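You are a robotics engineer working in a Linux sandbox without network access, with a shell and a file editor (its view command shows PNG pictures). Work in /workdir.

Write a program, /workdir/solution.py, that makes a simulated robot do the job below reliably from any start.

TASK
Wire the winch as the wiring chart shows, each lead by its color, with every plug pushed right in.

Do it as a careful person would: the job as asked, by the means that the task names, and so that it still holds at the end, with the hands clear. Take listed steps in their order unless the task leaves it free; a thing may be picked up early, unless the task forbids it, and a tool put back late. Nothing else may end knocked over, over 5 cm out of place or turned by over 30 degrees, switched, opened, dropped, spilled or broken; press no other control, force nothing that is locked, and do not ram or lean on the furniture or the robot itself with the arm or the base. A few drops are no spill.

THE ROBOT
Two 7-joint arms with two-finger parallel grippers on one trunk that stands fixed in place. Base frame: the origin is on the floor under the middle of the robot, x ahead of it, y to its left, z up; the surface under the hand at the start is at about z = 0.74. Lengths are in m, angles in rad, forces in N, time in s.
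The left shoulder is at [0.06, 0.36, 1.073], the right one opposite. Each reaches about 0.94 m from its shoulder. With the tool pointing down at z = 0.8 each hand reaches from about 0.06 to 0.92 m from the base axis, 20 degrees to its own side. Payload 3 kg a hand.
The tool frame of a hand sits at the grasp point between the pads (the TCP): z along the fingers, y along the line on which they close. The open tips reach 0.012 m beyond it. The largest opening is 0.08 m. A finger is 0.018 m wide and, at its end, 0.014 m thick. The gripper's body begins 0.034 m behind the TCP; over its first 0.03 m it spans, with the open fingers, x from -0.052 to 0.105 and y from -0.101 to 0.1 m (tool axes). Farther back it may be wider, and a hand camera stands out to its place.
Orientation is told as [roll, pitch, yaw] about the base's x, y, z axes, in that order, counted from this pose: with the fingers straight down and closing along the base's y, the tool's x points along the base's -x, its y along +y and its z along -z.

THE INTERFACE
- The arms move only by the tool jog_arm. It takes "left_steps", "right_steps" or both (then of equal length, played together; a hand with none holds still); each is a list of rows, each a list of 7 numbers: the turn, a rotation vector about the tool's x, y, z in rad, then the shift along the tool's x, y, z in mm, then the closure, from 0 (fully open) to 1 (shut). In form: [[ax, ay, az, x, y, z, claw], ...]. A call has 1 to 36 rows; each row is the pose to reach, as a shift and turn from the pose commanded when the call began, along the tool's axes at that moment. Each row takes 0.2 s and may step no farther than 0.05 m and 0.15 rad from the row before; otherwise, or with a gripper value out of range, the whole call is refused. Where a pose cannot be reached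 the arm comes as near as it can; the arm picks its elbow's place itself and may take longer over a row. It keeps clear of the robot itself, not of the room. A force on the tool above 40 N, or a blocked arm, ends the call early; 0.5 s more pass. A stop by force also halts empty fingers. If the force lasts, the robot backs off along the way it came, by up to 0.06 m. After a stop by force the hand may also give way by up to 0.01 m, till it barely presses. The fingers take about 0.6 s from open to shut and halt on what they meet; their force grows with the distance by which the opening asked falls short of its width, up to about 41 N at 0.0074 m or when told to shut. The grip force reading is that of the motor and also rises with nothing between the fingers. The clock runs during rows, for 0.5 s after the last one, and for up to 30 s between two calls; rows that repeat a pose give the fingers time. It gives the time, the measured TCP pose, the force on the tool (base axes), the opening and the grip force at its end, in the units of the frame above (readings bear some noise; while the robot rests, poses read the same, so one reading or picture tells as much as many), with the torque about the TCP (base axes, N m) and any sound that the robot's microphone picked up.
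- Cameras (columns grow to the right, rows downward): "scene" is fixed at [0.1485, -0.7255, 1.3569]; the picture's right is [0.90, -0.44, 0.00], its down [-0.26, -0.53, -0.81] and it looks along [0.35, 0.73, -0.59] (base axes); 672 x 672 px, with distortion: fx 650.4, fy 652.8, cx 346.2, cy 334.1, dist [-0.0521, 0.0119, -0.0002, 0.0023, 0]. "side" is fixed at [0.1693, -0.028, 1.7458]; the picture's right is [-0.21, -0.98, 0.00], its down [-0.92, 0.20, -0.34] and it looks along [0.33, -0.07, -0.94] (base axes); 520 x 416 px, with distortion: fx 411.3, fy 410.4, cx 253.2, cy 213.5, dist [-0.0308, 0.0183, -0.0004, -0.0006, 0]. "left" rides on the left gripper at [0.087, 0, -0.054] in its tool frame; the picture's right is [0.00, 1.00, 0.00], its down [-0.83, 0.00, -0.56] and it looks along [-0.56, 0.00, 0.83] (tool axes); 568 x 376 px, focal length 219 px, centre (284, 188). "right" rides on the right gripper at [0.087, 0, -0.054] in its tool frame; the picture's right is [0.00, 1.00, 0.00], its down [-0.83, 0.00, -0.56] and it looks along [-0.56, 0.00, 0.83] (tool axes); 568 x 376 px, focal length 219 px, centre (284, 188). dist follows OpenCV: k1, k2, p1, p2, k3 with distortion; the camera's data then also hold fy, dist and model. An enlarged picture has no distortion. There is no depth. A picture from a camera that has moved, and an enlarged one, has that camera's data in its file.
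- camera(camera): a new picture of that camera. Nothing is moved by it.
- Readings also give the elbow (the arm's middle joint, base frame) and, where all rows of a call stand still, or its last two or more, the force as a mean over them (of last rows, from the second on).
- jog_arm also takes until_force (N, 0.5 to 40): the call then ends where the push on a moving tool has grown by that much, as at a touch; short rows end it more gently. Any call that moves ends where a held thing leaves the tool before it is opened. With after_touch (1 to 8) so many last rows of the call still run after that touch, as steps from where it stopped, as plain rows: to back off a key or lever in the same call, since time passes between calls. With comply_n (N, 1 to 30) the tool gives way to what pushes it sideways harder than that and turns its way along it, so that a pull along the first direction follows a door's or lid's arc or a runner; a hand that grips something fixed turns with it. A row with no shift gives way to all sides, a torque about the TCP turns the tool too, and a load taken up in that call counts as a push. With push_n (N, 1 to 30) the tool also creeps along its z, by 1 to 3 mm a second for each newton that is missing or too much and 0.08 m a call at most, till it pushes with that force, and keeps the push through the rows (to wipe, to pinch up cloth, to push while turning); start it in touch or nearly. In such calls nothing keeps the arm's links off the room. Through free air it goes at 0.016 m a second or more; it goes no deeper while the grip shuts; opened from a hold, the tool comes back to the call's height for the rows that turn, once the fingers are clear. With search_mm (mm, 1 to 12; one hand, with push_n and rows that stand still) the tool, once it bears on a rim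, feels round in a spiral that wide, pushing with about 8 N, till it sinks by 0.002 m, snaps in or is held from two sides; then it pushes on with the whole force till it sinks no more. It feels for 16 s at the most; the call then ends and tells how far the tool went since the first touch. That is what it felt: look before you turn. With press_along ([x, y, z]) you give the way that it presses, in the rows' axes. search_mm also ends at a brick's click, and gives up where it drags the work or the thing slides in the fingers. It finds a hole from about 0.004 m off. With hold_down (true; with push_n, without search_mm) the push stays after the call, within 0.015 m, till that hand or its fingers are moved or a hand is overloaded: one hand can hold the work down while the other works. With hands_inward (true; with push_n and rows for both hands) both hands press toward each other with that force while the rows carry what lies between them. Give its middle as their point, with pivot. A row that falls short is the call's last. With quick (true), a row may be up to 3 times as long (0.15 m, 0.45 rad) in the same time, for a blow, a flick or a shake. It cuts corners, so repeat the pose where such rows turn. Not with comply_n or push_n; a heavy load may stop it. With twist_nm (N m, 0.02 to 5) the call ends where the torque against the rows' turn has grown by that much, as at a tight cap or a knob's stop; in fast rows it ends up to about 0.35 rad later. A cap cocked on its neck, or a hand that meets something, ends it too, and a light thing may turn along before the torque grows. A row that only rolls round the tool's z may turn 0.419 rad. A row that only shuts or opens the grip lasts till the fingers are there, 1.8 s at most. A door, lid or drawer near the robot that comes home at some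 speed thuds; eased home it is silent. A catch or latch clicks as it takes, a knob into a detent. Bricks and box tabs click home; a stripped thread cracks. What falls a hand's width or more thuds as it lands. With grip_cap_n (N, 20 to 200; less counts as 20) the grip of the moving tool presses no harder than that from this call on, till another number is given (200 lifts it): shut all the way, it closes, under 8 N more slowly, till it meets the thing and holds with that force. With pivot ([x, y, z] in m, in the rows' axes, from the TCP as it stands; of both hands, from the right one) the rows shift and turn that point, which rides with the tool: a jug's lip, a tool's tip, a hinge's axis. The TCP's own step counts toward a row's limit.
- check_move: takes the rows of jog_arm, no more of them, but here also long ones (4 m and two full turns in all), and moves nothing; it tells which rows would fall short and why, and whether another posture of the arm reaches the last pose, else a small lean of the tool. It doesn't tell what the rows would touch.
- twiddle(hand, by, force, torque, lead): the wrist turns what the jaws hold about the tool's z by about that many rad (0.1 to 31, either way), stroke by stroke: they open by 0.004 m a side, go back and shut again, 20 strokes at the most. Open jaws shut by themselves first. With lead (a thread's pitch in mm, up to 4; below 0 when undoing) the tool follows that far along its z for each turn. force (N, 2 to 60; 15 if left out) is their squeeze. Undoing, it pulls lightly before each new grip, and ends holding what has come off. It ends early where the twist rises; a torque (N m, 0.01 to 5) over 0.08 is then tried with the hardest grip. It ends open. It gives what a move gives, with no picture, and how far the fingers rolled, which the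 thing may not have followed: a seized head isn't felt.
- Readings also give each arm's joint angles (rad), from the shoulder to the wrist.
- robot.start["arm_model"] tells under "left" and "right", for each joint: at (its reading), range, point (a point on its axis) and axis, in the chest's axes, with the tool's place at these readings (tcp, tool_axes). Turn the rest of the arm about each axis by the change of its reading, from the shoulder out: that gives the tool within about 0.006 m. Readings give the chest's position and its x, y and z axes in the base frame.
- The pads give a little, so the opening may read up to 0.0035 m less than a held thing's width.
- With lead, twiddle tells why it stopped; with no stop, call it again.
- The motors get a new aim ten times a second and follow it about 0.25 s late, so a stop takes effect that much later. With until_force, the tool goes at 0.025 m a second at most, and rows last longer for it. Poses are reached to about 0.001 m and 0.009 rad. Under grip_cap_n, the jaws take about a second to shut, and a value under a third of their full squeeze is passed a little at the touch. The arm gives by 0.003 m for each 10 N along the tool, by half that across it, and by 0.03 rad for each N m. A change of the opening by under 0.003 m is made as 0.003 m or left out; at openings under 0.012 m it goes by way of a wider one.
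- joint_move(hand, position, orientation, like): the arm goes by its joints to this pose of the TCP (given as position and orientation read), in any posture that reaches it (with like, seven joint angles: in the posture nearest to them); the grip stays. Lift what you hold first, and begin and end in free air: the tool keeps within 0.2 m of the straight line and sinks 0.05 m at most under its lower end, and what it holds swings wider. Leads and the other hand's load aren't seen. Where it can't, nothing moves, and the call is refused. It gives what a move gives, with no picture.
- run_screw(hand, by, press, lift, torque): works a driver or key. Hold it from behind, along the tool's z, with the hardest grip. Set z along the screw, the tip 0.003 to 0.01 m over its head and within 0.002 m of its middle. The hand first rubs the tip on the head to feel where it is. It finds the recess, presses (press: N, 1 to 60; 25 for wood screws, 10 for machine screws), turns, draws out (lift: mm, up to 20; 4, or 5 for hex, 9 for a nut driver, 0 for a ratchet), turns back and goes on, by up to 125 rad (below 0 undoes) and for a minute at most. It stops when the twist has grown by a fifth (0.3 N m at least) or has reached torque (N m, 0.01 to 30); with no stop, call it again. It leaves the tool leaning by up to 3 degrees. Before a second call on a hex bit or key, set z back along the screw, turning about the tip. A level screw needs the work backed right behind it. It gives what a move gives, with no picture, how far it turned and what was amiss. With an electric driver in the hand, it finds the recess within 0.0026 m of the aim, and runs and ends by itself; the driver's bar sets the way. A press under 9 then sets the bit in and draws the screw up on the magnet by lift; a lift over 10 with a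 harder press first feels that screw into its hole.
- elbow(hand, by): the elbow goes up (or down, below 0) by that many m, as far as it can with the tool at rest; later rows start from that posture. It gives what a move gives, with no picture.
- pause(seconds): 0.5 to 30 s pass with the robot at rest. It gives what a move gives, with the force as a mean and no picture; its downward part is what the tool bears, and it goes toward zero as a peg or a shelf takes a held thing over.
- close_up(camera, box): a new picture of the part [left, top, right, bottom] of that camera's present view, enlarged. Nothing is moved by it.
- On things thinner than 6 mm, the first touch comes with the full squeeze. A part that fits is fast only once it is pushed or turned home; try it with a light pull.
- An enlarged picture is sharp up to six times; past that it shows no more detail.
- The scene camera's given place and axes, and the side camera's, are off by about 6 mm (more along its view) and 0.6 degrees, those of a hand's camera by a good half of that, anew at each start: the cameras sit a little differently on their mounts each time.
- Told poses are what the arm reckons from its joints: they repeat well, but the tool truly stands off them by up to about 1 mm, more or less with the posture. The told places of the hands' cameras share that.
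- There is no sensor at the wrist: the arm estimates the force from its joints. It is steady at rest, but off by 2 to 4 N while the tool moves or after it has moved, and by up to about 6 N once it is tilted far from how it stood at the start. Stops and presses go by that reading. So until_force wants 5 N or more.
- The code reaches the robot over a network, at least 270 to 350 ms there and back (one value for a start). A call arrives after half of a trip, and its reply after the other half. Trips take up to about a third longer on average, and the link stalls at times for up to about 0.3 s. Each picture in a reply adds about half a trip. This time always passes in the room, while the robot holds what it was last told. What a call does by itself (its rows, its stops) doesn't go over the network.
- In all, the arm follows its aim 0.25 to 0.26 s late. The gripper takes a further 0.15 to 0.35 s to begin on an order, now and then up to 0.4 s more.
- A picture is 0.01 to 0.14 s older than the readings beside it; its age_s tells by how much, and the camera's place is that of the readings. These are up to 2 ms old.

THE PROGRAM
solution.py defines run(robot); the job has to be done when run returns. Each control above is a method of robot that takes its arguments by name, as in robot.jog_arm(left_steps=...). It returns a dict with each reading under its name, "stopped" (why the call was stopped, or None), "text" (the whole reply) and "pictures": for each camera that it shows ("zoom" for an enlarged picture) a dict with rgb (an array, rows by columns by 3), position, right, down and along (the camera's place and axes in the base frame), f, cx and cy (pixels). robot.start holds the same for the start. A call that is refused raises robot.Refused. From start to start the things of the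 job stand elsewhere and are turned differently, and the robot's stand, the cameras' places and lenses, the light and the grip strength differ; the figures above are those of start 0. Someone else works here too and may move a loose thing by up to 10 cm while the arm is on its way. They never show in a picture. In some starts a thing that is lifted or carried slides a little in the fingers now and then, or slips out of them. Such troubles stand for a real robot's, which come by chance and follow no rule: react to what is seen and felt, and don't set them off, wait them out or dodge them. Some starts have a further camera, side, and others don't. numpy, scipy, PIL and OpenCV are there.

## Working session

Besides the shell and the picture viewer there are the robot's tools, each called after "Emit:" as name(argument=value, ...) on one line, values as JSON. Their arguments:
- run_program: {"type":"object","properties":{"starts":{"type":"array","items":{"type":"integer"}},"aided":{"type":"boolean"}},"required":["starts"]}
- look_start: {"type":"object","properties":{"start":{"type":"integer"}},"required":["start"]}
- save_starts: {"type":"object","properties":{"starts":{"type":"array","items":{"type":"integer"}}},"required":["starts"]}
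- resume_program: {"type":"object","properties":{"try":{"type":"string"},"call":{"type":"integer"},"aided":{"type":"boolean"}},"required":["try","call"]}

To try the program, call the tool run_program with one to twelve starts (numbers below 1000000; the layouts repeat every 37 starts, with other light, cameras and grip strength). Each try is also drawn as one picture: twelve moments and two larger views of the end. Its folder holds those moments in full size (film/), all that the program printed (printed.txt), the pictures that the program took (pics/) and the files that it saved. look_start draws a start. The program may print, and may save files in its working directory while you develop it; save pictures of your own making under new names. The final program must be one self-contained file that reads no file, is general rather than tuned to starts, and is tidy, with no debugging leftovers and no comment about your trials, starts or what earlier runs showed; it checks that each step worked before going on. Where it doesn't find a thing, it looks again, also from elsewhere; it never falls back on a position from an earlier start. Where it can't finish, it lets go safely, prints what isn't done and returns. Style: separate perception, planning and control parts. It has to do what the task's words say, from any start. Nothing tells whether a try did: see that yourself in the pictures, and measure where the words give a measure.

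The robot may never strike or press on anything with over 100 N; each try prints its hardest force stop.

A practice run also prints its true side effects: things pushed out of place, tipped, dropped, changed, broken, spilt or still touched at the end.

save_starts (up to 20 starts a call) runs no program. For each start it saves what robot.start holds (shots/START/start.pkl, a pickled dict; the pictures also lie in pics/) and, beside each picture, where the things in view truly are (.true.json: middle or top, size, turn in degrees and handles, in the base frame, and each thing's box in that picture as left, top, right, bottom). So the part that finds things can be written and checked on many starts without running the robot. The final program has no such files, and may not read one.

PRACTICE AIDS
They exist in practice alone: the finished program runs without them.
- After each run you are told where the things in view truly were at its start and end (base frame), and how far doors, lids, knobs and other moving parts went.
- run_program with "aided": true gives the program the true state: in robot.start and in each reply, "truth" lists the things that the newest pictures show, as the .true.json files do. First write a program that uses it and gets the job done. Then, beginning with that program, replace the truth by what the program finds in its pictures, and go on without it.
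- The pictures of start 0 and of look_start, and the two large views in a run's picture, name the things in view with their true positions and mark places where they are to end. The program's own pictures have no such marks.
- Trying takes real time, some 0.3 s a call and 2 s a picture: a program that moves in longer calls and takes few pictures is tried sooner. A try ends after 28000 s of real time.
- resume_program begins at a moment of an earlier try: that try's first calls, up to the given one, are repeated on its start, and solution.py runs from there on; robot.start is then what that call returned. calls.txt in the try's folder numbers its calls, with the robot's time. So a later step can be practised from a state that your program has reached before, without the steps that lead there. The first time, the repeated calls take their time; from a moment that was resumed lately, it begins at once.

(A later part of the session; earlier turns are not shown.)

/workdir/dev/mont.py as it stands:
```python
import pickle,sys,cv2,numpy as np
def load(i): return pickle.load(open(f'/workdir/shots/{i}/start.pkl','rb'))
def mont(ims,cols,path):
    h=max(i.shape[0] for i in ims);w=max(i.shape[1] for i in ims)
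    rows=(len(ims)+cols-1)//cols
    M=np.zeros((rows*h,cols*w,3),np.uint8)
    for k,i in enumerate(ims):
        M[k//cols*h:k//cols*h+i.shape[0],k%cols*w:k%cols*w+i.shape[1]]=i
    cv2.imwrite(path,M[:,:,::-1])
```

View /workdir/v/a.png

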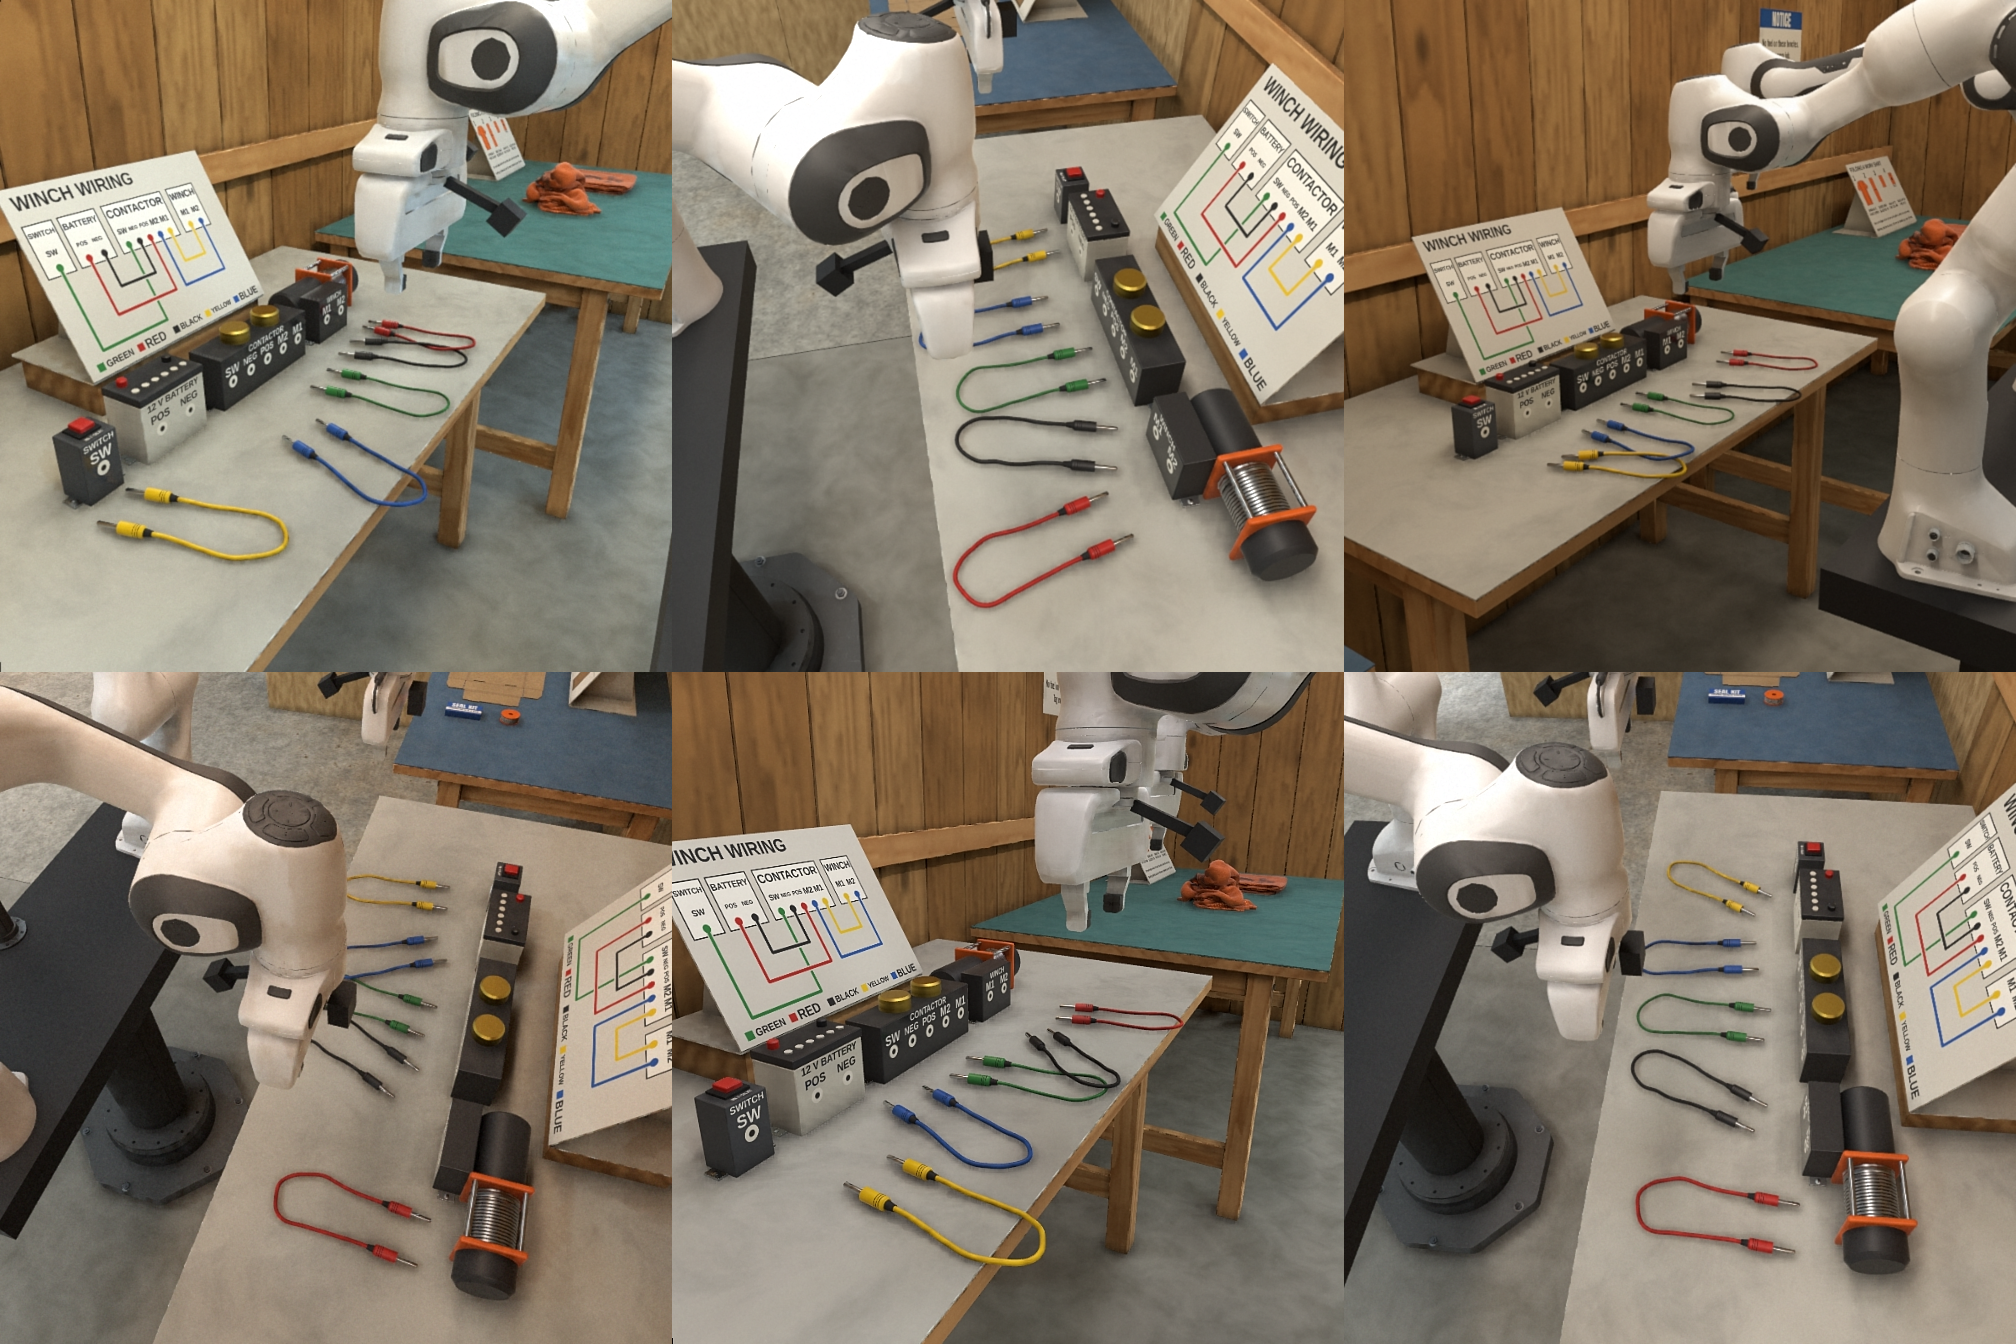

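View /workdir/v/b.png

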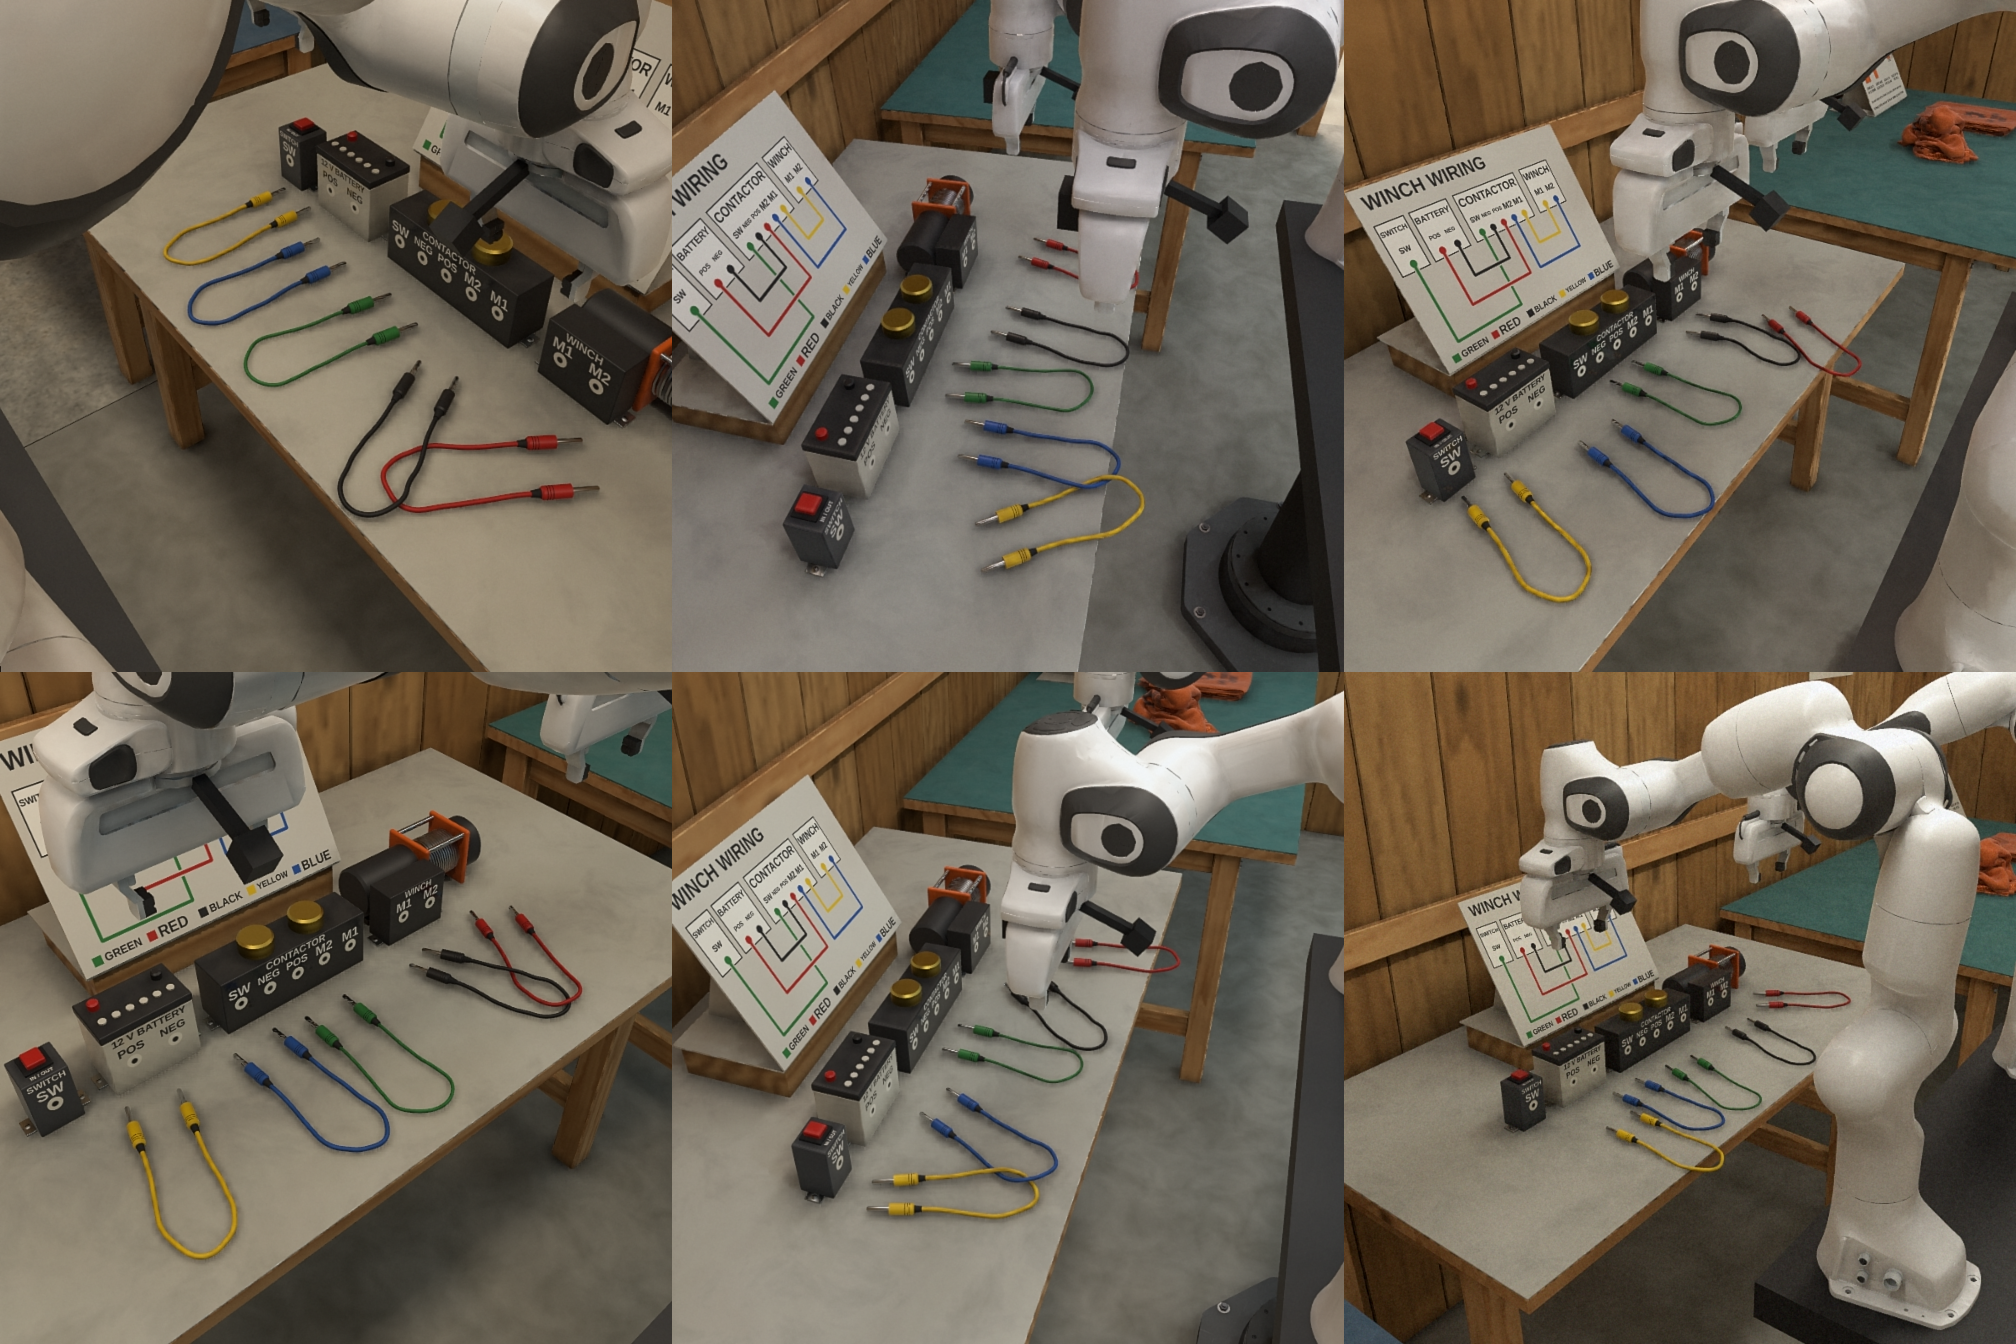

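```bash
cd /workdir; python3 -c "
import sys,json;sys.path.insert(0,'dev')
from mont import *
S=[load(i) for i in range(37)]
r=lambda i:cv2.resize(S[i]['pictures']['scene']['rgb'],(500,500),interpolation=cv2.INTER_AREA)
mont([r(i) for i in range(13,25)],4,'v/a.png')
mont([r(i) for i in range(25,37)],4,'v/b.png')
import glob
for i in range(37):
    T={}
    for f in glob.glob(f'shots/{i}/pics/*.true.json'):
        for t in json.load(open(f))['things']:
            T[(t['name'],tuple(t['centre']))]=t
    P=sorted([t for t in T.values() if 'plug' in t['name']],key=lambda t:-t['centre'][1])
    o=set(t['name'] for t in T.values() if 'plug' not in t['name'] and 'lead' not in t['name'])
    print(i,P[0]['centre'][2],o or '',' '.join('%s(%.2f,%.3f,%d)'%(t['name'][:3],t['centre'][0],t['centre'][1],t['yaw']+90) for t in P))
"
```

```text
0 0.747  yel(0.53,0.282,5) yel(0.53,0.218,5) blu(0.53,0.165,24) blu(0.55,0.106,24) gre(0.54,-0.038,-11) gre(0.52,-0.101,-11) bla(0.54,-0.177,7) bla(0.55,-0.241,7) red(0.51,-0.308,20) red(0.53,-0.368,20)
1 0.747  yel(0.72,0.534,16) yel(0.74,0.472,16) blu(0.64,0.294,-16) blu(0.62,0.233,-16) gre(0.68,0.138,7) gre(0.69,0.074,7) bla(0.70,0.003,19) bla(0.71,-0.057,21) red(0.72,-0.110,-3) red(0.72,-0.146,9)
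2 0.747  yel(0.68,0.395,7) yel(0.68,0.331,7) blu(0.63,0.223,3) blu(0.64,0.159,3) gre(0.67,0.099,2) gre(0.68,0.035,2) bla(0.67,-0.040,-18) bla(0.65,-0.100,-18) red(0.63,-0.151,12) red(0.64,-0.214,12)
3 0.747  yel(0.64,0.460,27) yel(0.64,0.416,36) blu(0.67,0.341,-4) blu(0.68,0.286,0) gre(0.70,0.194,10) gre(0.71,0.131,10) bla(0.61,0.069,30) bla(0.65,0.013,30) red(0.68,-0.132,23) red(0.70,-0.190,23)
4 0.747  yel(0.62,0.359,4) yel(0.63,0.295,4) blu(0.63,0.199,25) blu(0.66,0.147,26) gre(0.65,0.053,-5) gre(0.64,-0.010,-9) bla(0.65,-0.069,-25) bla(0.62,-0.127,-25) red(0.71,-0.313,-6) red(0.71,-0.377,-6)
5 0.747  yel(0.64,0.437,-7) yel(0.63,0.373,-7) blu(0.72,0.278,-18) blu(0.70,0.217,-18) gre(0.68,0.152,10) gre(0.69,0.089,9) bla(0.67,-0.014,-41) bla(0.64,-0.048,-35) red(0.65,-0.136,17) red(0.66,-0.198,17)
6 0.747  yel(0.72,0.316,-30) yel(0.69,0.260,-30) blu(0.68,0.168,4) blu(0.69,0.104,4) gre(0.71,0.021,-5) gre(0.70,-0.041,-5) bla(0.71,-0.148,-27) bla(0.69,-0.193,-23) red(0.75,-0.308,-7) red(0.74,-0.372,-7)
7 0.747  yel(0.63,0.329,1) yel(0.63,0.265,1) blu(0.60,0.198,-3) blu(0.60,0.134,-3) gre(0.60,0.051,-10) gre(0.59,-0.013,-10) bla(0.56,-0.084,24) bla(0.57,-0.131,28) red(0.62,-0.247,-34) red(0.58,-0.301,-33)
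8 0.747  yel(0.54,0.418,35) yel(0.56,0.361,35) blu(0.61,0.285,-2) blu(0.61,0.226,-1) gre(0.66,0.181,8) gre(0.67,0.118,8) bla(0.63,0.044,-9) bla(0.62,-0.020,-9) red(0.63,-0.159,-14) red(0.61,-0.221,-14)
9 0.747  yel(0.64,0.514,-14) yel(0.62,0.452,-14) blu(0.58,0.346,-10) blu(0.57,0.282,-10) gre(0.63,0.200,3) gre(0.63,0.137,3) bla(0.61,0.002,16) bla(0.62,-0.060,16) red(0.52,-0.100,-28) red(0.49,-0.156,-28)
10 0.747  yel(0.68,0.435,-14) yel(0.66,0.373,-14) blu(0.67,0.278,4) blu(0.67,0.215,4) gre(0.66,0.172,0) gre(0.66,0.108,0) bla(0.65,-0.014,20) bla(0.67,-0.056,27) red(0.68,-0.145,-19) red(0.65,-0.199,-20)
11 0.747  yel(0.66,0.368,18) yel(0.67,0.322,22) blu(0.66,0.210,-24) blu(0.64,0.149,-24) gre(0.68,0.053,-2) gre(0.67,-0.011,-2) bla(0.64,-0.123,-38) bla(0.60,-0.173,-38) red(0.57,-0.247,12) red(0.58,-0.310,12)
12 0.747  yel(0.54,0.333,0) yel(0.54,0.269,0) blu(0.61,0.238,0) blu(0.61,0.174,0) gre(0.59,0.107,-14) gre(0.58,0.044,-14) bla(0.60,-0.103,-14) bla(0.58,-0.165,-14) red(0.61,-0.266,39) red(0.65,-0.316,39)
13 0.747  yel(0.63,0.293,-20) yel(0.61,0.233,-20) blu(0.71,0.196,-18) blu(0.69,0.135,-18) gre(0.71,0.028,7) gre(0.71,-0.036,3) bla(0.68,-0.101,-16) bla(0.67,-0.141,-7) red(0.67,-0.220,-9) red(0.66,-0.283,-9)
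14 0.747  yel(0.49,0.249,5) yel(0.49,0.185,5) blu(0.55,0.084,33) blu(0.58,0.030,33) gre(0.54,-0.064,17) gre(0.56,-0.124,18) bla(0.54,-0.186,-22) bla(0.52,-0.245,-24) red(0.56,-0.312,28) red(0.59,-0.369,28)
15 0.747  yel(0.51,0.321,6) yel(0.52,0.258,6) blu(0.62,0.158,-22) blu(0.60,0.099,-22) gre(0.58,0.046,15) gre(0.60,-0.016,15) bla(0.61,-0.146,-30) bla(0.58,-0.201,-30) red(0.57,-0.285,-10) red(0.56,-0.348,-10)
16 0.747  yel(0.54,0.257,14) yel(0.56,0.195,14) blu(0.63,0.131,-4) blu(0.62,0.068,-4) gre(0.57,0.007,1) gre(0.58,-0.057,1) bla(0.59,-0.147,13) bla(0.60,-0.208,13) red(0.60,-0.336,-32) red(0.58,-0.373,-24)
17 0.747  yel(0.52,0.305,-25) yel(0.49,0.247,-25) blu(0.56,0.141,-15) blu(0.55,0.079,-15) gre(0.56,0.000,12) gre(0.57,-0.062,12) bla(0.54,-0.110,12) bla(0.56,-0.173,12) red(0.58,-0.311,-24) red(0.56,-0.370,-24)
18 0.747  yel(0.51,0.375,45) yel(0.55,0.346,53) blu(0.62,0.255,-7) blu(0.60,0.192,-8) gre(0.60,0.108,18) gre(0.62,0.047,18) bla(0.61,-0.077,-23) bla(0.59,-0.136,-23) red(0.60,-0.207,-3) red(0.59,-0.271,-3)
19 0.747  yel(0.68,0.443,-2) yel(0.68,0.379,-2) blu(0.73,0.272,-8) blu(0.72,0.208,-8) gre(0.70,0.111,-13) gre(0.70,0.048,-13) bla(0.70,-0.044,-34) bla(0.68,-0.090,-32) red(0.72,-0.211,-9) red(0.71,-0.275,-9)
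20 0.747  yel(0.51,0.316,22) yel(0.54,0.257,22) blu(0.48,0.180,28) blu(0.51,0.131,29) gre(0.58,0.054,-13) gre(0.57,-0.009,-13) bla(0.57,-0.061,-4) bla(0.57,-0.125,-4) red(0.48,-0.170,1) red(0.48,-0.234,1)
21 0.747  yel(0.56,0.267,5) blu(0.68,0.242,-6) yel(0.56,0.203,5) blu(0.68,0.178,-6) gre(0.64,0.107,-31) gre(0.61,0.052,-31) bla(0.58,-0.031,37) bla(0.62,-0.081,38) red(0.58,-0.230,-43) red(0.54,-0.270,-40)
22 0.747  yel(0.70,0.289,9) yel(0.71,0.226,8) blu(0.64,0.135,195) blu(0.63,0.090,153) gre(0.66,0.040,34) gre(0.69,-0.009,35) bla(0.73,-0.081,-4) bla(0.73,-0.142,-4) red(0.70,-0.223,10) red(0.71,-0.286,10)
23 0.747  yel(0.65,0.408,23) yel(0.68,0.349,23) blu(0.71,0.215,15) blu(0.73,0.153,15) gre(0.68,0.103,20) gre(0.68,0.059,32) bla(0.71,-0.035,-12) bla(0.70,-0.077,-5) red(0.73,-0.163,-32) red(0.69,-0.217,-32)
24 0.747  yel(0.52,0.258,4) yel(0.52,0.194,4) blu(0.64,0.147,-10) blu(0.62,0.083,-10) gre(0.58,0.016,4) gre(0.58,-0.048,4) bla(0.56,-0.137,5) bla(0.56,-0.200,5) red(0.67,-0.352,-26) red(0.64,-0.409,-26)
25 0.747  yel(0.54,0.331,-32) yel(0.51,0.289,-26) blu(0.63,0.250,-3) blu(0.63,0.186,-4) gre(0.63,0.067,-9) gre(0.62,0.004,-9) bla(0.53,-0.050,1) bla(0.53,-0.114,1) red(0.65,-0.237,-28) red(0.62,-0.293,-28)
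26 0.747  yel(0.56,0.366,48) yel(0.60,0.338,54) blu(0.63,0.258,2) blu(0.64,0.194,2) gre(0.63,0.073,-18) gre(0.61,0.012,-18) bla(0.61,-0.034,2) bla(0.61,-0.098,2) red(0.64,-0.218,-27) red(0.61,-0.275,-27)
27 0.747  yel(0.65,0.345,-19) yel(0.62,0.284,-19) blu(0.69,0.220,26) blu(0.72,0.163,26) gre(0.70,0.040,19) gre(0.73,-0.021,19) bla(0.63,-0.092,0) bla(0.63,-0.156,0) red(0.70,-0.280,-18) red(0.68,-0.341,-18)
28 0.747  yel(0.59,0.278,-35) yel(0.55,0.226,-35) blu(0.56,0.090,-40) blu(0.52,0.041,-40) gre(0.60,-0.046,-23) gre(0.57,-0.105,-23) bla(0.60,-0.206,-12) bla(0.58,-0.268,-12) red(0.69,-0.376,-24) red(0.67,-0.434,-24)
29 0.747  yel(0.51,0.405,-11) yel(0.50,0.342,-11) blu(0.49,0.221,12) blu(0.51,0.158,12) gre(0.57,0.077,-39) gre(0.53,0.027,-39) bla(0.57,-0.054,33) bla(0.61,-0.107,33) red(0.51,-0.239,-5) red(0.51,-0.302,-5)
30 0.747  yel(0.65,0.318,28) yel(0.68,0.262,28) blu(0.66,0.185,15) blu(0.68,0.123,15) gre(0.69,0.071,22) gre(0.71,0.012,22) bla(0.70,-0.090,-11) bla(0.69,-0.153,-11) red(0.70,-0.227,-8) red(0.69,-0.290,-8)
31 0.747  yel(0.59,0.353,-24) yel(0.56,0.295,-24) blu(0.62,0.187,-12) blu(0.60,0.132,-11) gre(0.60,0.068,-26) gre(0.58,0.013,-24) bla(0.61,-0.066,17) bla(0.63,-0.127,17) red(0.52,-0.226,11) red(0.53,-0.289,11)
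32 0.747  yel(0.59,0.347,-35) yel(0.55,0.294,-35) blu(0.57,0.220,-2) blu(0.56,0.156,-2) gre(0.62,0.031,6) gre(0.62,-0.032,5) bla(0.61,-0.105,-23) bla(0.59,-0.158,-22) red(0.62,-0.273,22) red(0.64,-0.332,23)
33 0.75  yel(0.64,0.400,218) yel(0.65,0.344,171) blu(0.68,0.221,-28) blu(0.65,0.165,-29) gre(0.63,0.044,21) gre(0.65,-0.016,21) bla(0.70,-0.077,-13) bla(0.68,-0.139,-14) red(0.66,-0.188,-12) red(0.64,-0.250,-12)
34 0.747  yel(0.63,0.249,-36) yel(0.59,0.197,-36) blu(0.70,0.105,-2) blu(0.70,0.041,-2) gre(0.71,-0.050,-23) gre(0.68,-0.109,-23) bla(0.74,-0.160,-11) bla(0.72,-0.223,-11) red(0.69,-0.326,-11) red(0.68,-0.389,-11)
35 0.747  yel(0.55,0.324,1) yel(0.56,0.260,1) blu(0.62,0.214,-2) blu(0.62,0.151,-2) gre(0.60,0.005,-32) gre(0.57,-0.049,-32) bla(0.57,-0.110,7) bla(0.57,-0.173,7) red(0.51,-0.240,182) red(0.48,-0.298,131)
36 0.747  yel(0.57,0.388,-8) yel(0.57,0.325,-8) blu(0.56,0.222,-1) blu(0.56,0.158,-1) gre(0.56,0.057,-7) gre(0.55,-0.007,-7) bla(0.49,-0.055,-14) bla(0.48,-0.117,-14) red(0.58,-0.169,-6) red(0.58,-0.233,-6)
```

View /workdir/v/a.png

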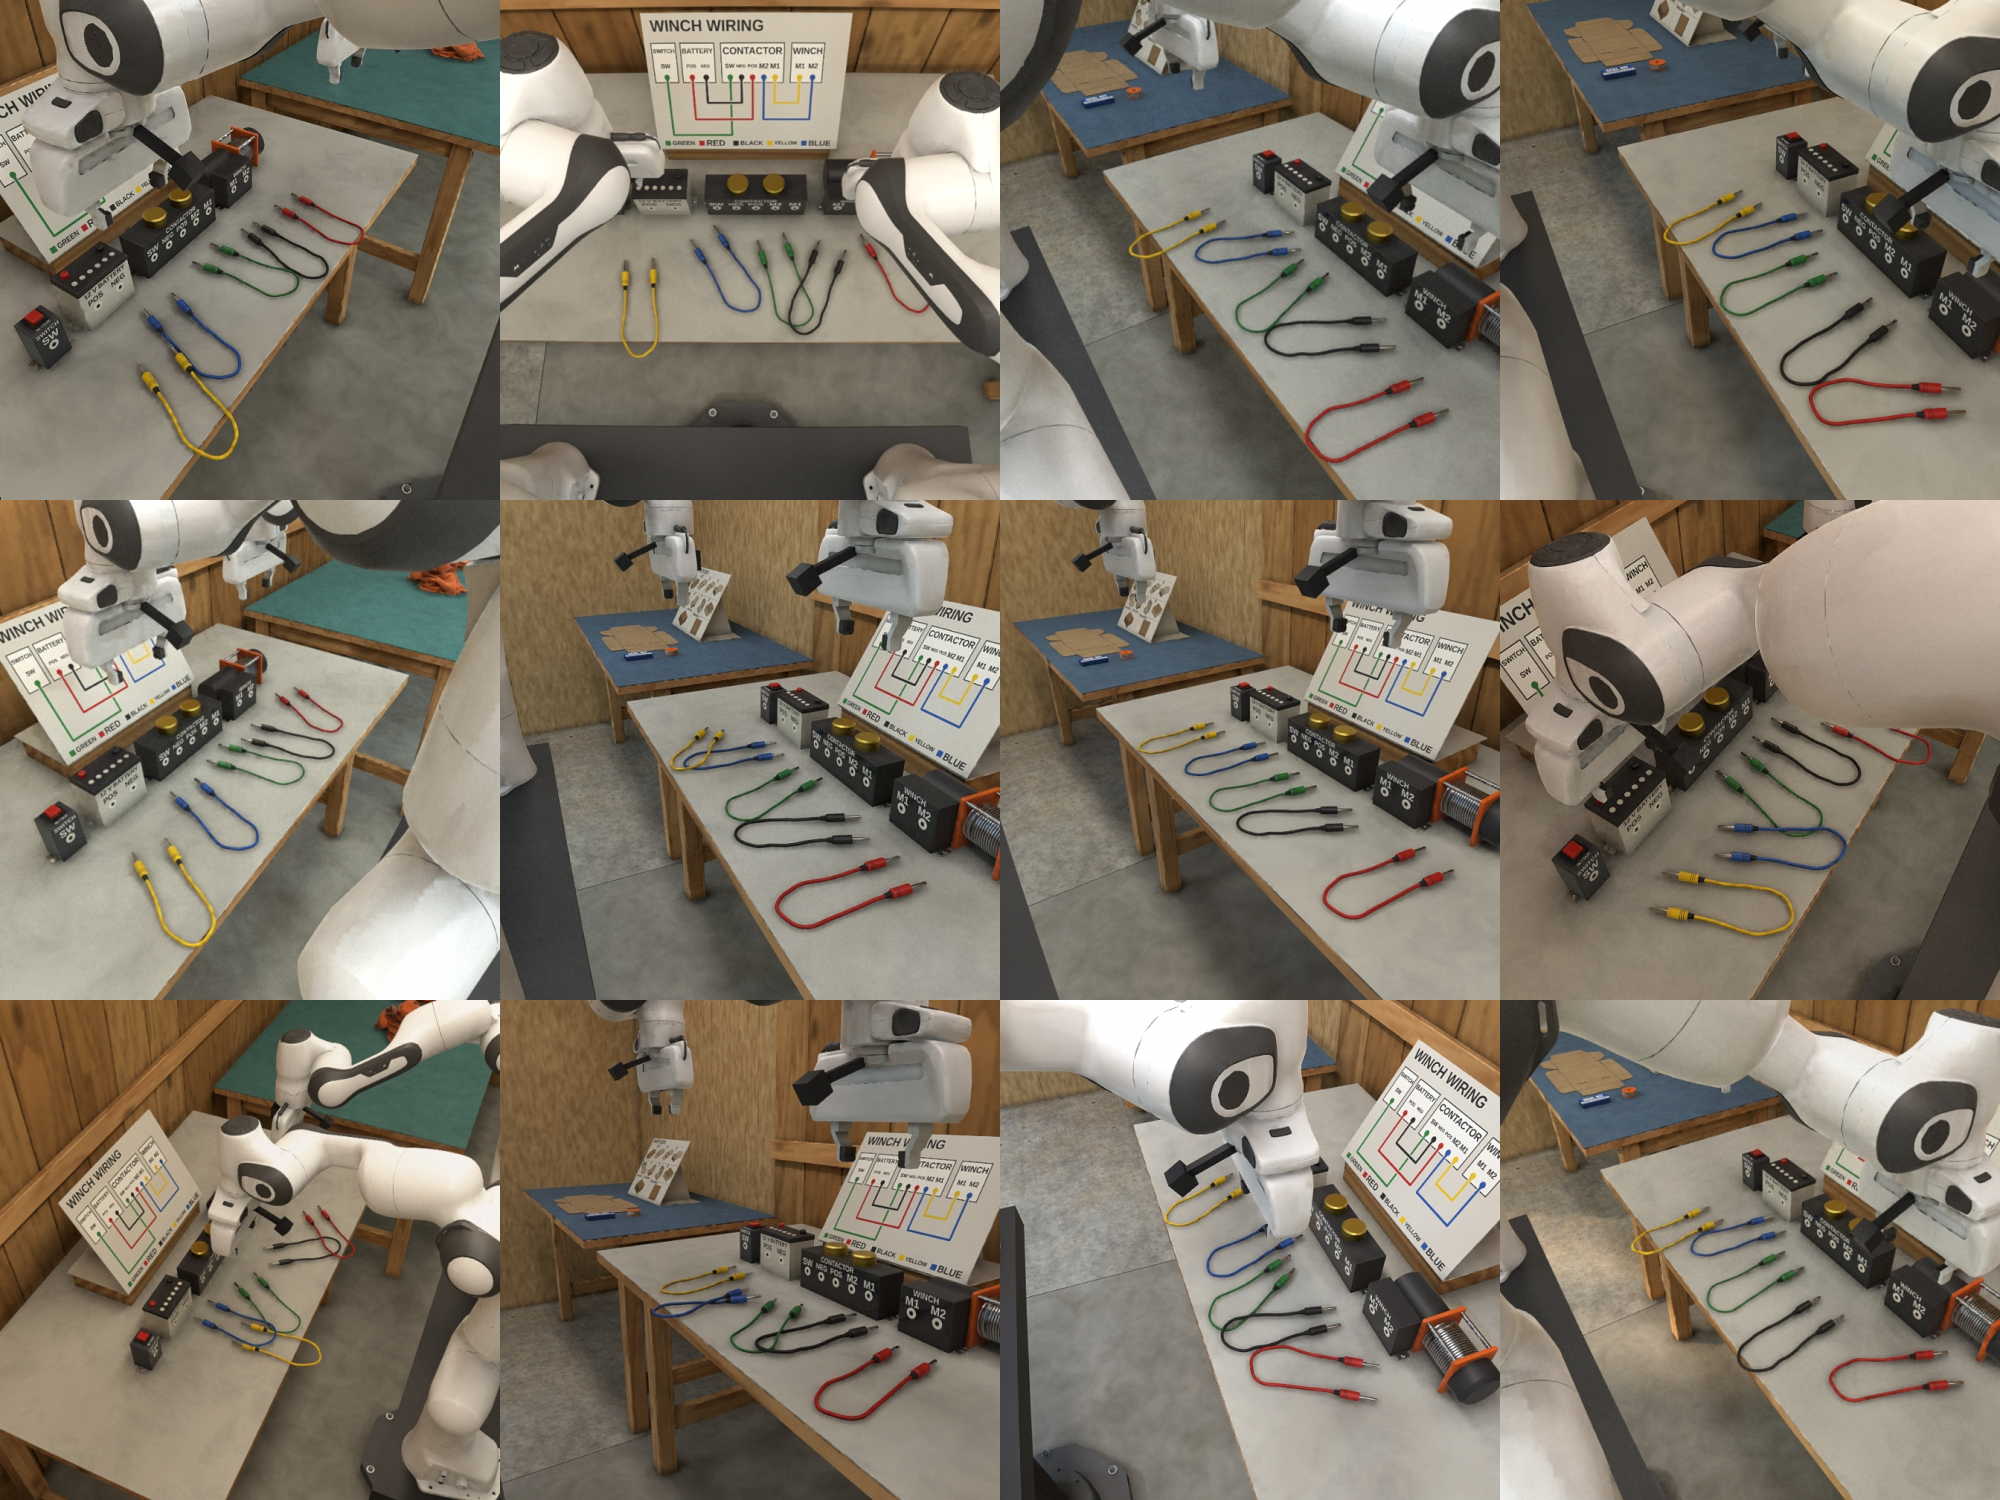

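View /workdir/v/b.png

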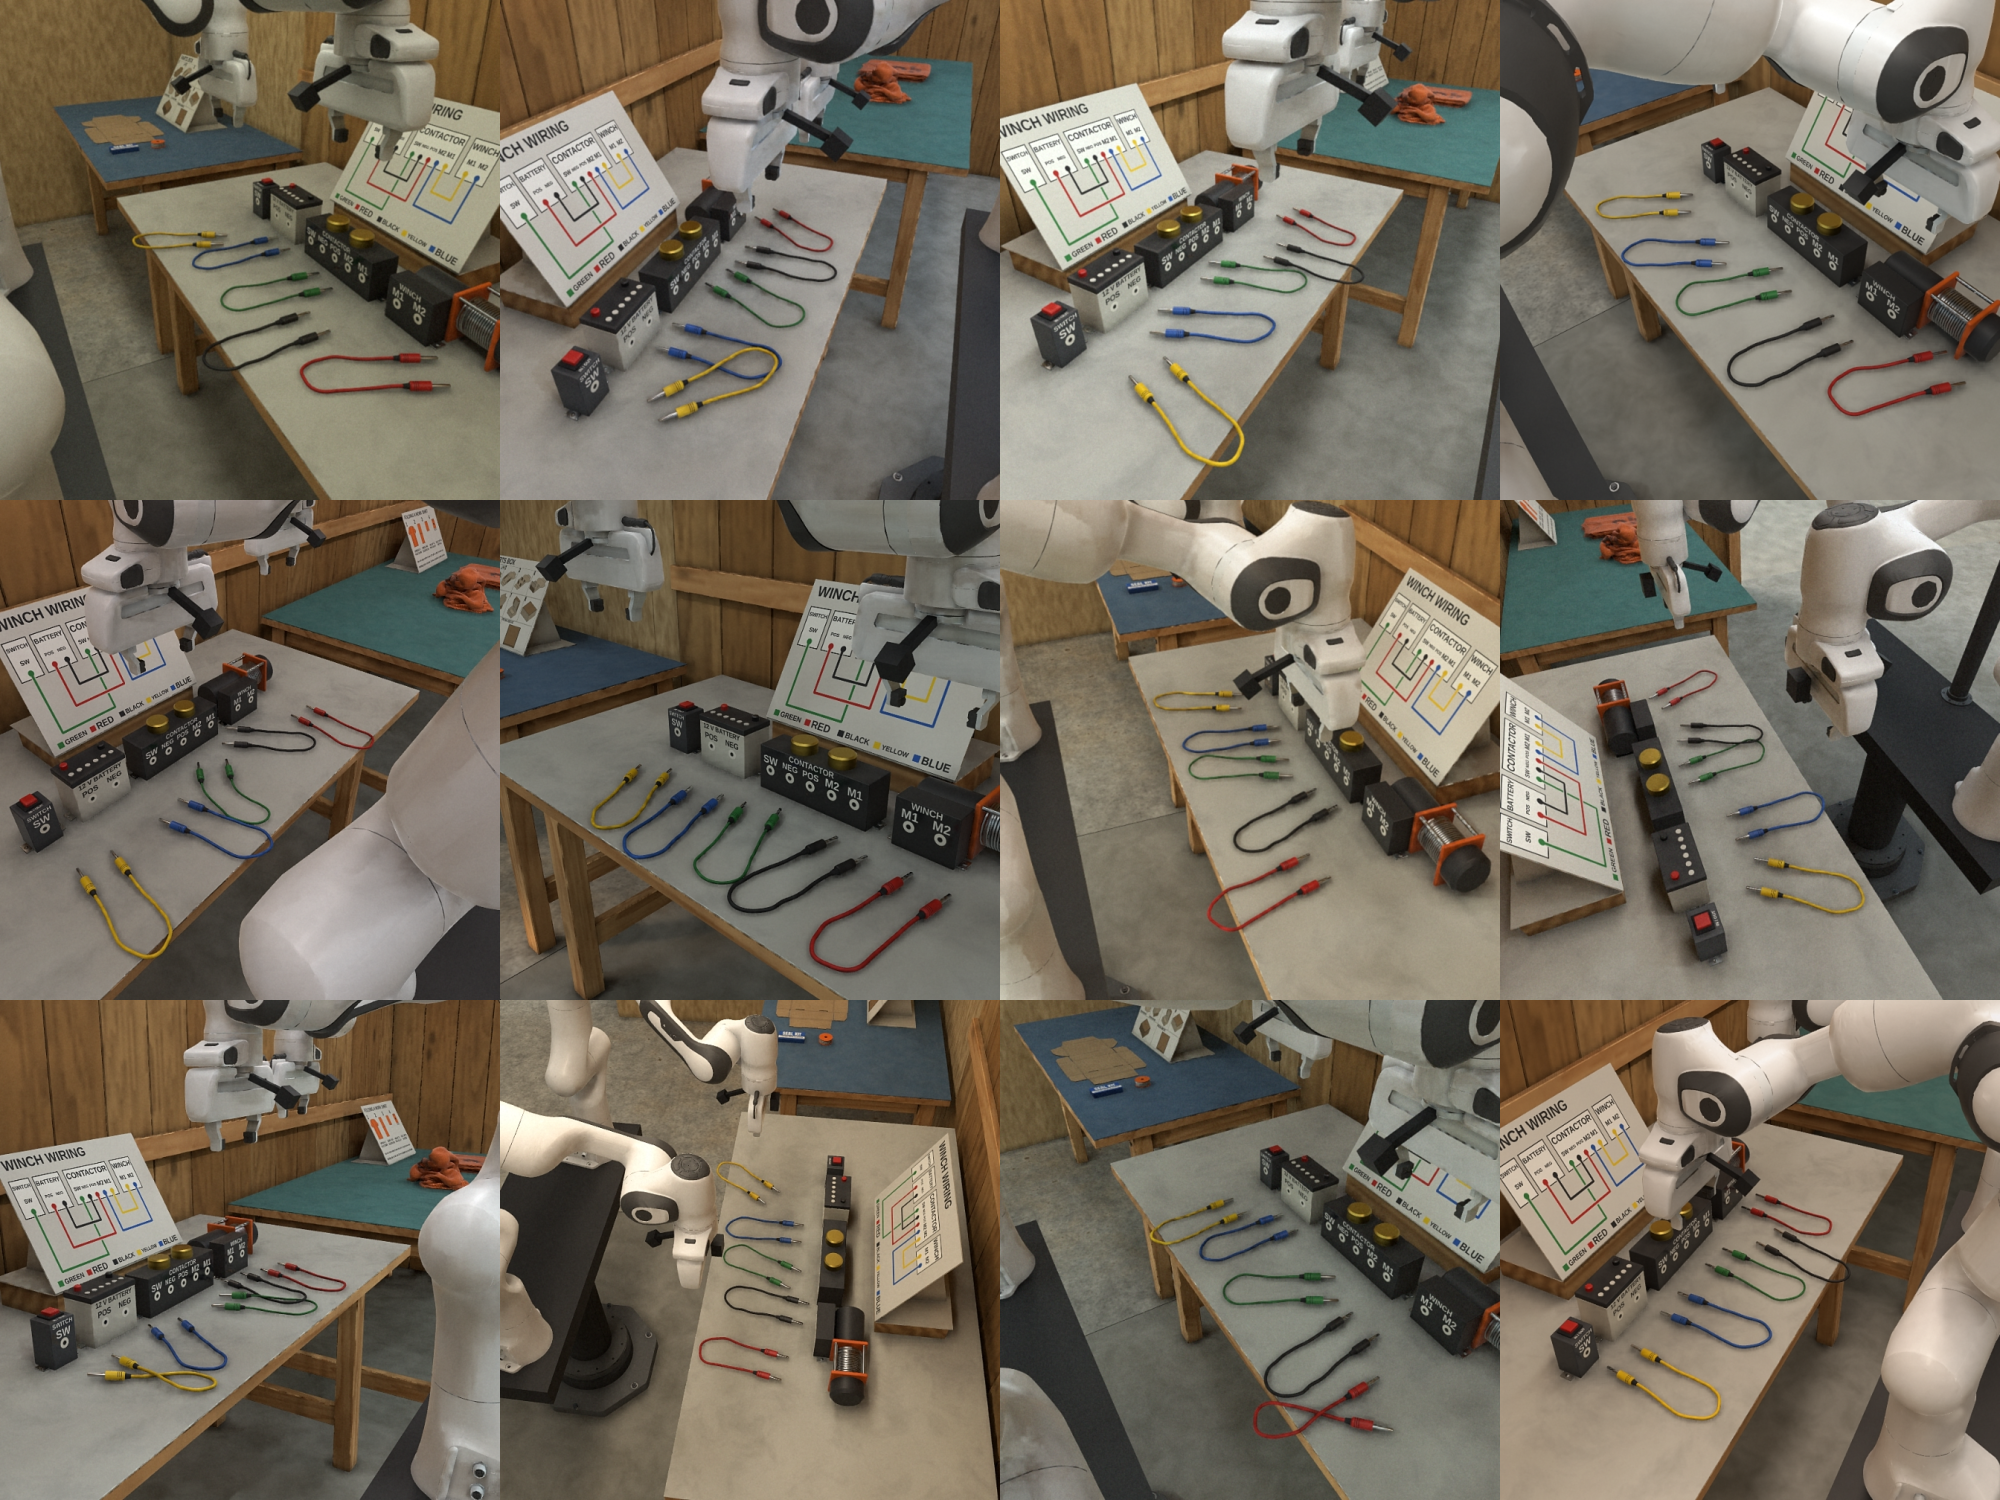

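```bash
cd /workdir; cat > dev/base.py <<'E'
import numpy as np, cv2, pickle, time
from scipy.spatial.transform import Rotation as Rot
DOWN=np.diag([-1.,1.,-1.])
def attitude(yaw=0.,tilt=0.,roll=0.):
    return Rot.from_euler('xyz',[roll,-tilt,yaw]).as_matrix()@DOWN
class Rig:
    def __init__(s,robot):
        s.r=robot; s.last=robot.start; s.claw={'left':0.,'right':0.}; s.n=0; s.log=[]
    def pose(s,h):
        return np.array(s.last[h+'_position']), Rot.from_euler('xyz',s.last[h+'_orientation']).as_matrix()@DOWN
    def rows(s,h,way,step=0.04,turn=0.12):
        p0,R0=s.pose(h); p,R,c=p0,R0,s.claw[h]; out=[]
        for w in way:
            q,Q=np.array(w[0],float),w[1]; d=w[2] if len(w)>2 else c
            rv=Rot.from_matrix(R.T@Q).as_rotvec()
            n=max(1,int(np.ceil(np.linalg.norm(q-p)/step)),int(np.ceil(np.linalg.norm(rv)/turn)))
            for k in range(1,n+1):
                pk=p+(q-p)*k/n; Rk=R@Rot.from_rotvec(rv*k/n).as_matrix()
                out.append([*map(float,Rot.from_matrix(R0.T@Rk).as_rotvec()),*map(float,1000*R0.T@(pk-p0)),float(d)])
            p,R,c=q,Q,d
        s.claw[h]=c
        return out
    def go(s,h,*way,step=0.04,turn=0.12,hold=0,**kw):
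        rows=s.rows(h,way,step,turn); rows+= [rows[-1]]*hold
        t=time.time()
        s.last=s.r.jog_arm(**{h+'_steps':rows},**kw)
        L=s.last
        print(f"go {h} n={len(rows)} t={L['t']} p={L[h+'_position']} err={np.round(1000*(np.array(L[h+'_position'])-way[-1][0]),1)} o={L[h+'_orientation']} F={L[h+'_wrist_force']} w={L[h+'_width']} g={L[h+'_gripper_force']} stop={L['stopped']} pics={list(L.get('pictures',{}))} real={time.time()-t:.1f}")
        return L
    def keep(s,name,pic):
        pickle.dump(pic,open(f'{name}.pkl','wb')); return pic
    def cam(s,c,name):
        L=s.r.camera(camera=c); return s.keep(name,L['pictures'][c])
    def zoom(s,c,box,name):
        L=s.r.close_up(camera=c,box=[int(b) for b in box]); return s.keep(name,L['pictures']['zoom'])
E
cat > dev/e1.py <<'E'
def run(robot):
    g=Rig(robot)
    L=g.go('right',([0.55,-0.2,0.95],attitude(0,0.3)))
    print(L['text'])
    L=g.go('left',([0.55,0.3,0.95],attitude(0,0.3)))
    g.cam('right','r1'); g.cam('left','l1')
    z=g.zoom('right',[184,20,384,170],'r1z'); print({k:(v if k!='rgb' else v.shape) for k,v in z.items()})
    g.go('right',([0.58,-0.05,0.84],attitude(0,0.3)))
    g.cam('right','r2')
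    z=g.zoom('right',[84,0,484,200],'r2z'); print({k:(v if k!='rgb' else v.shape) for k,v in z.items()})
    g.go('right',([0.58,-0.17,0.84],attitude(0,0.3)))
    g.cam('right','r3')
    g.zoom('right',[84,0,484,200],'r3z')
    g.go('left',([0.58,0.2,0.84],attitude(0,0.3)))
    g.cam('left','l2')
    g.zoom('left',[84,0,484,200],'l2z')
    g.go('left',([0.55,0.12,1.0],attitude(0,0)))
    g.go('right',([0.52,-0.2,0.95],attitude(0,0)),([0.52,-0.2,1.05],attitude(np.pi/2,0.9)))
    g.cam('right','r4')
    g.cam('scene','s1')
    print(g.last['text'])
E
cat dev/base.py dev/e1.py > solution.py
```

```text
(no output)
```

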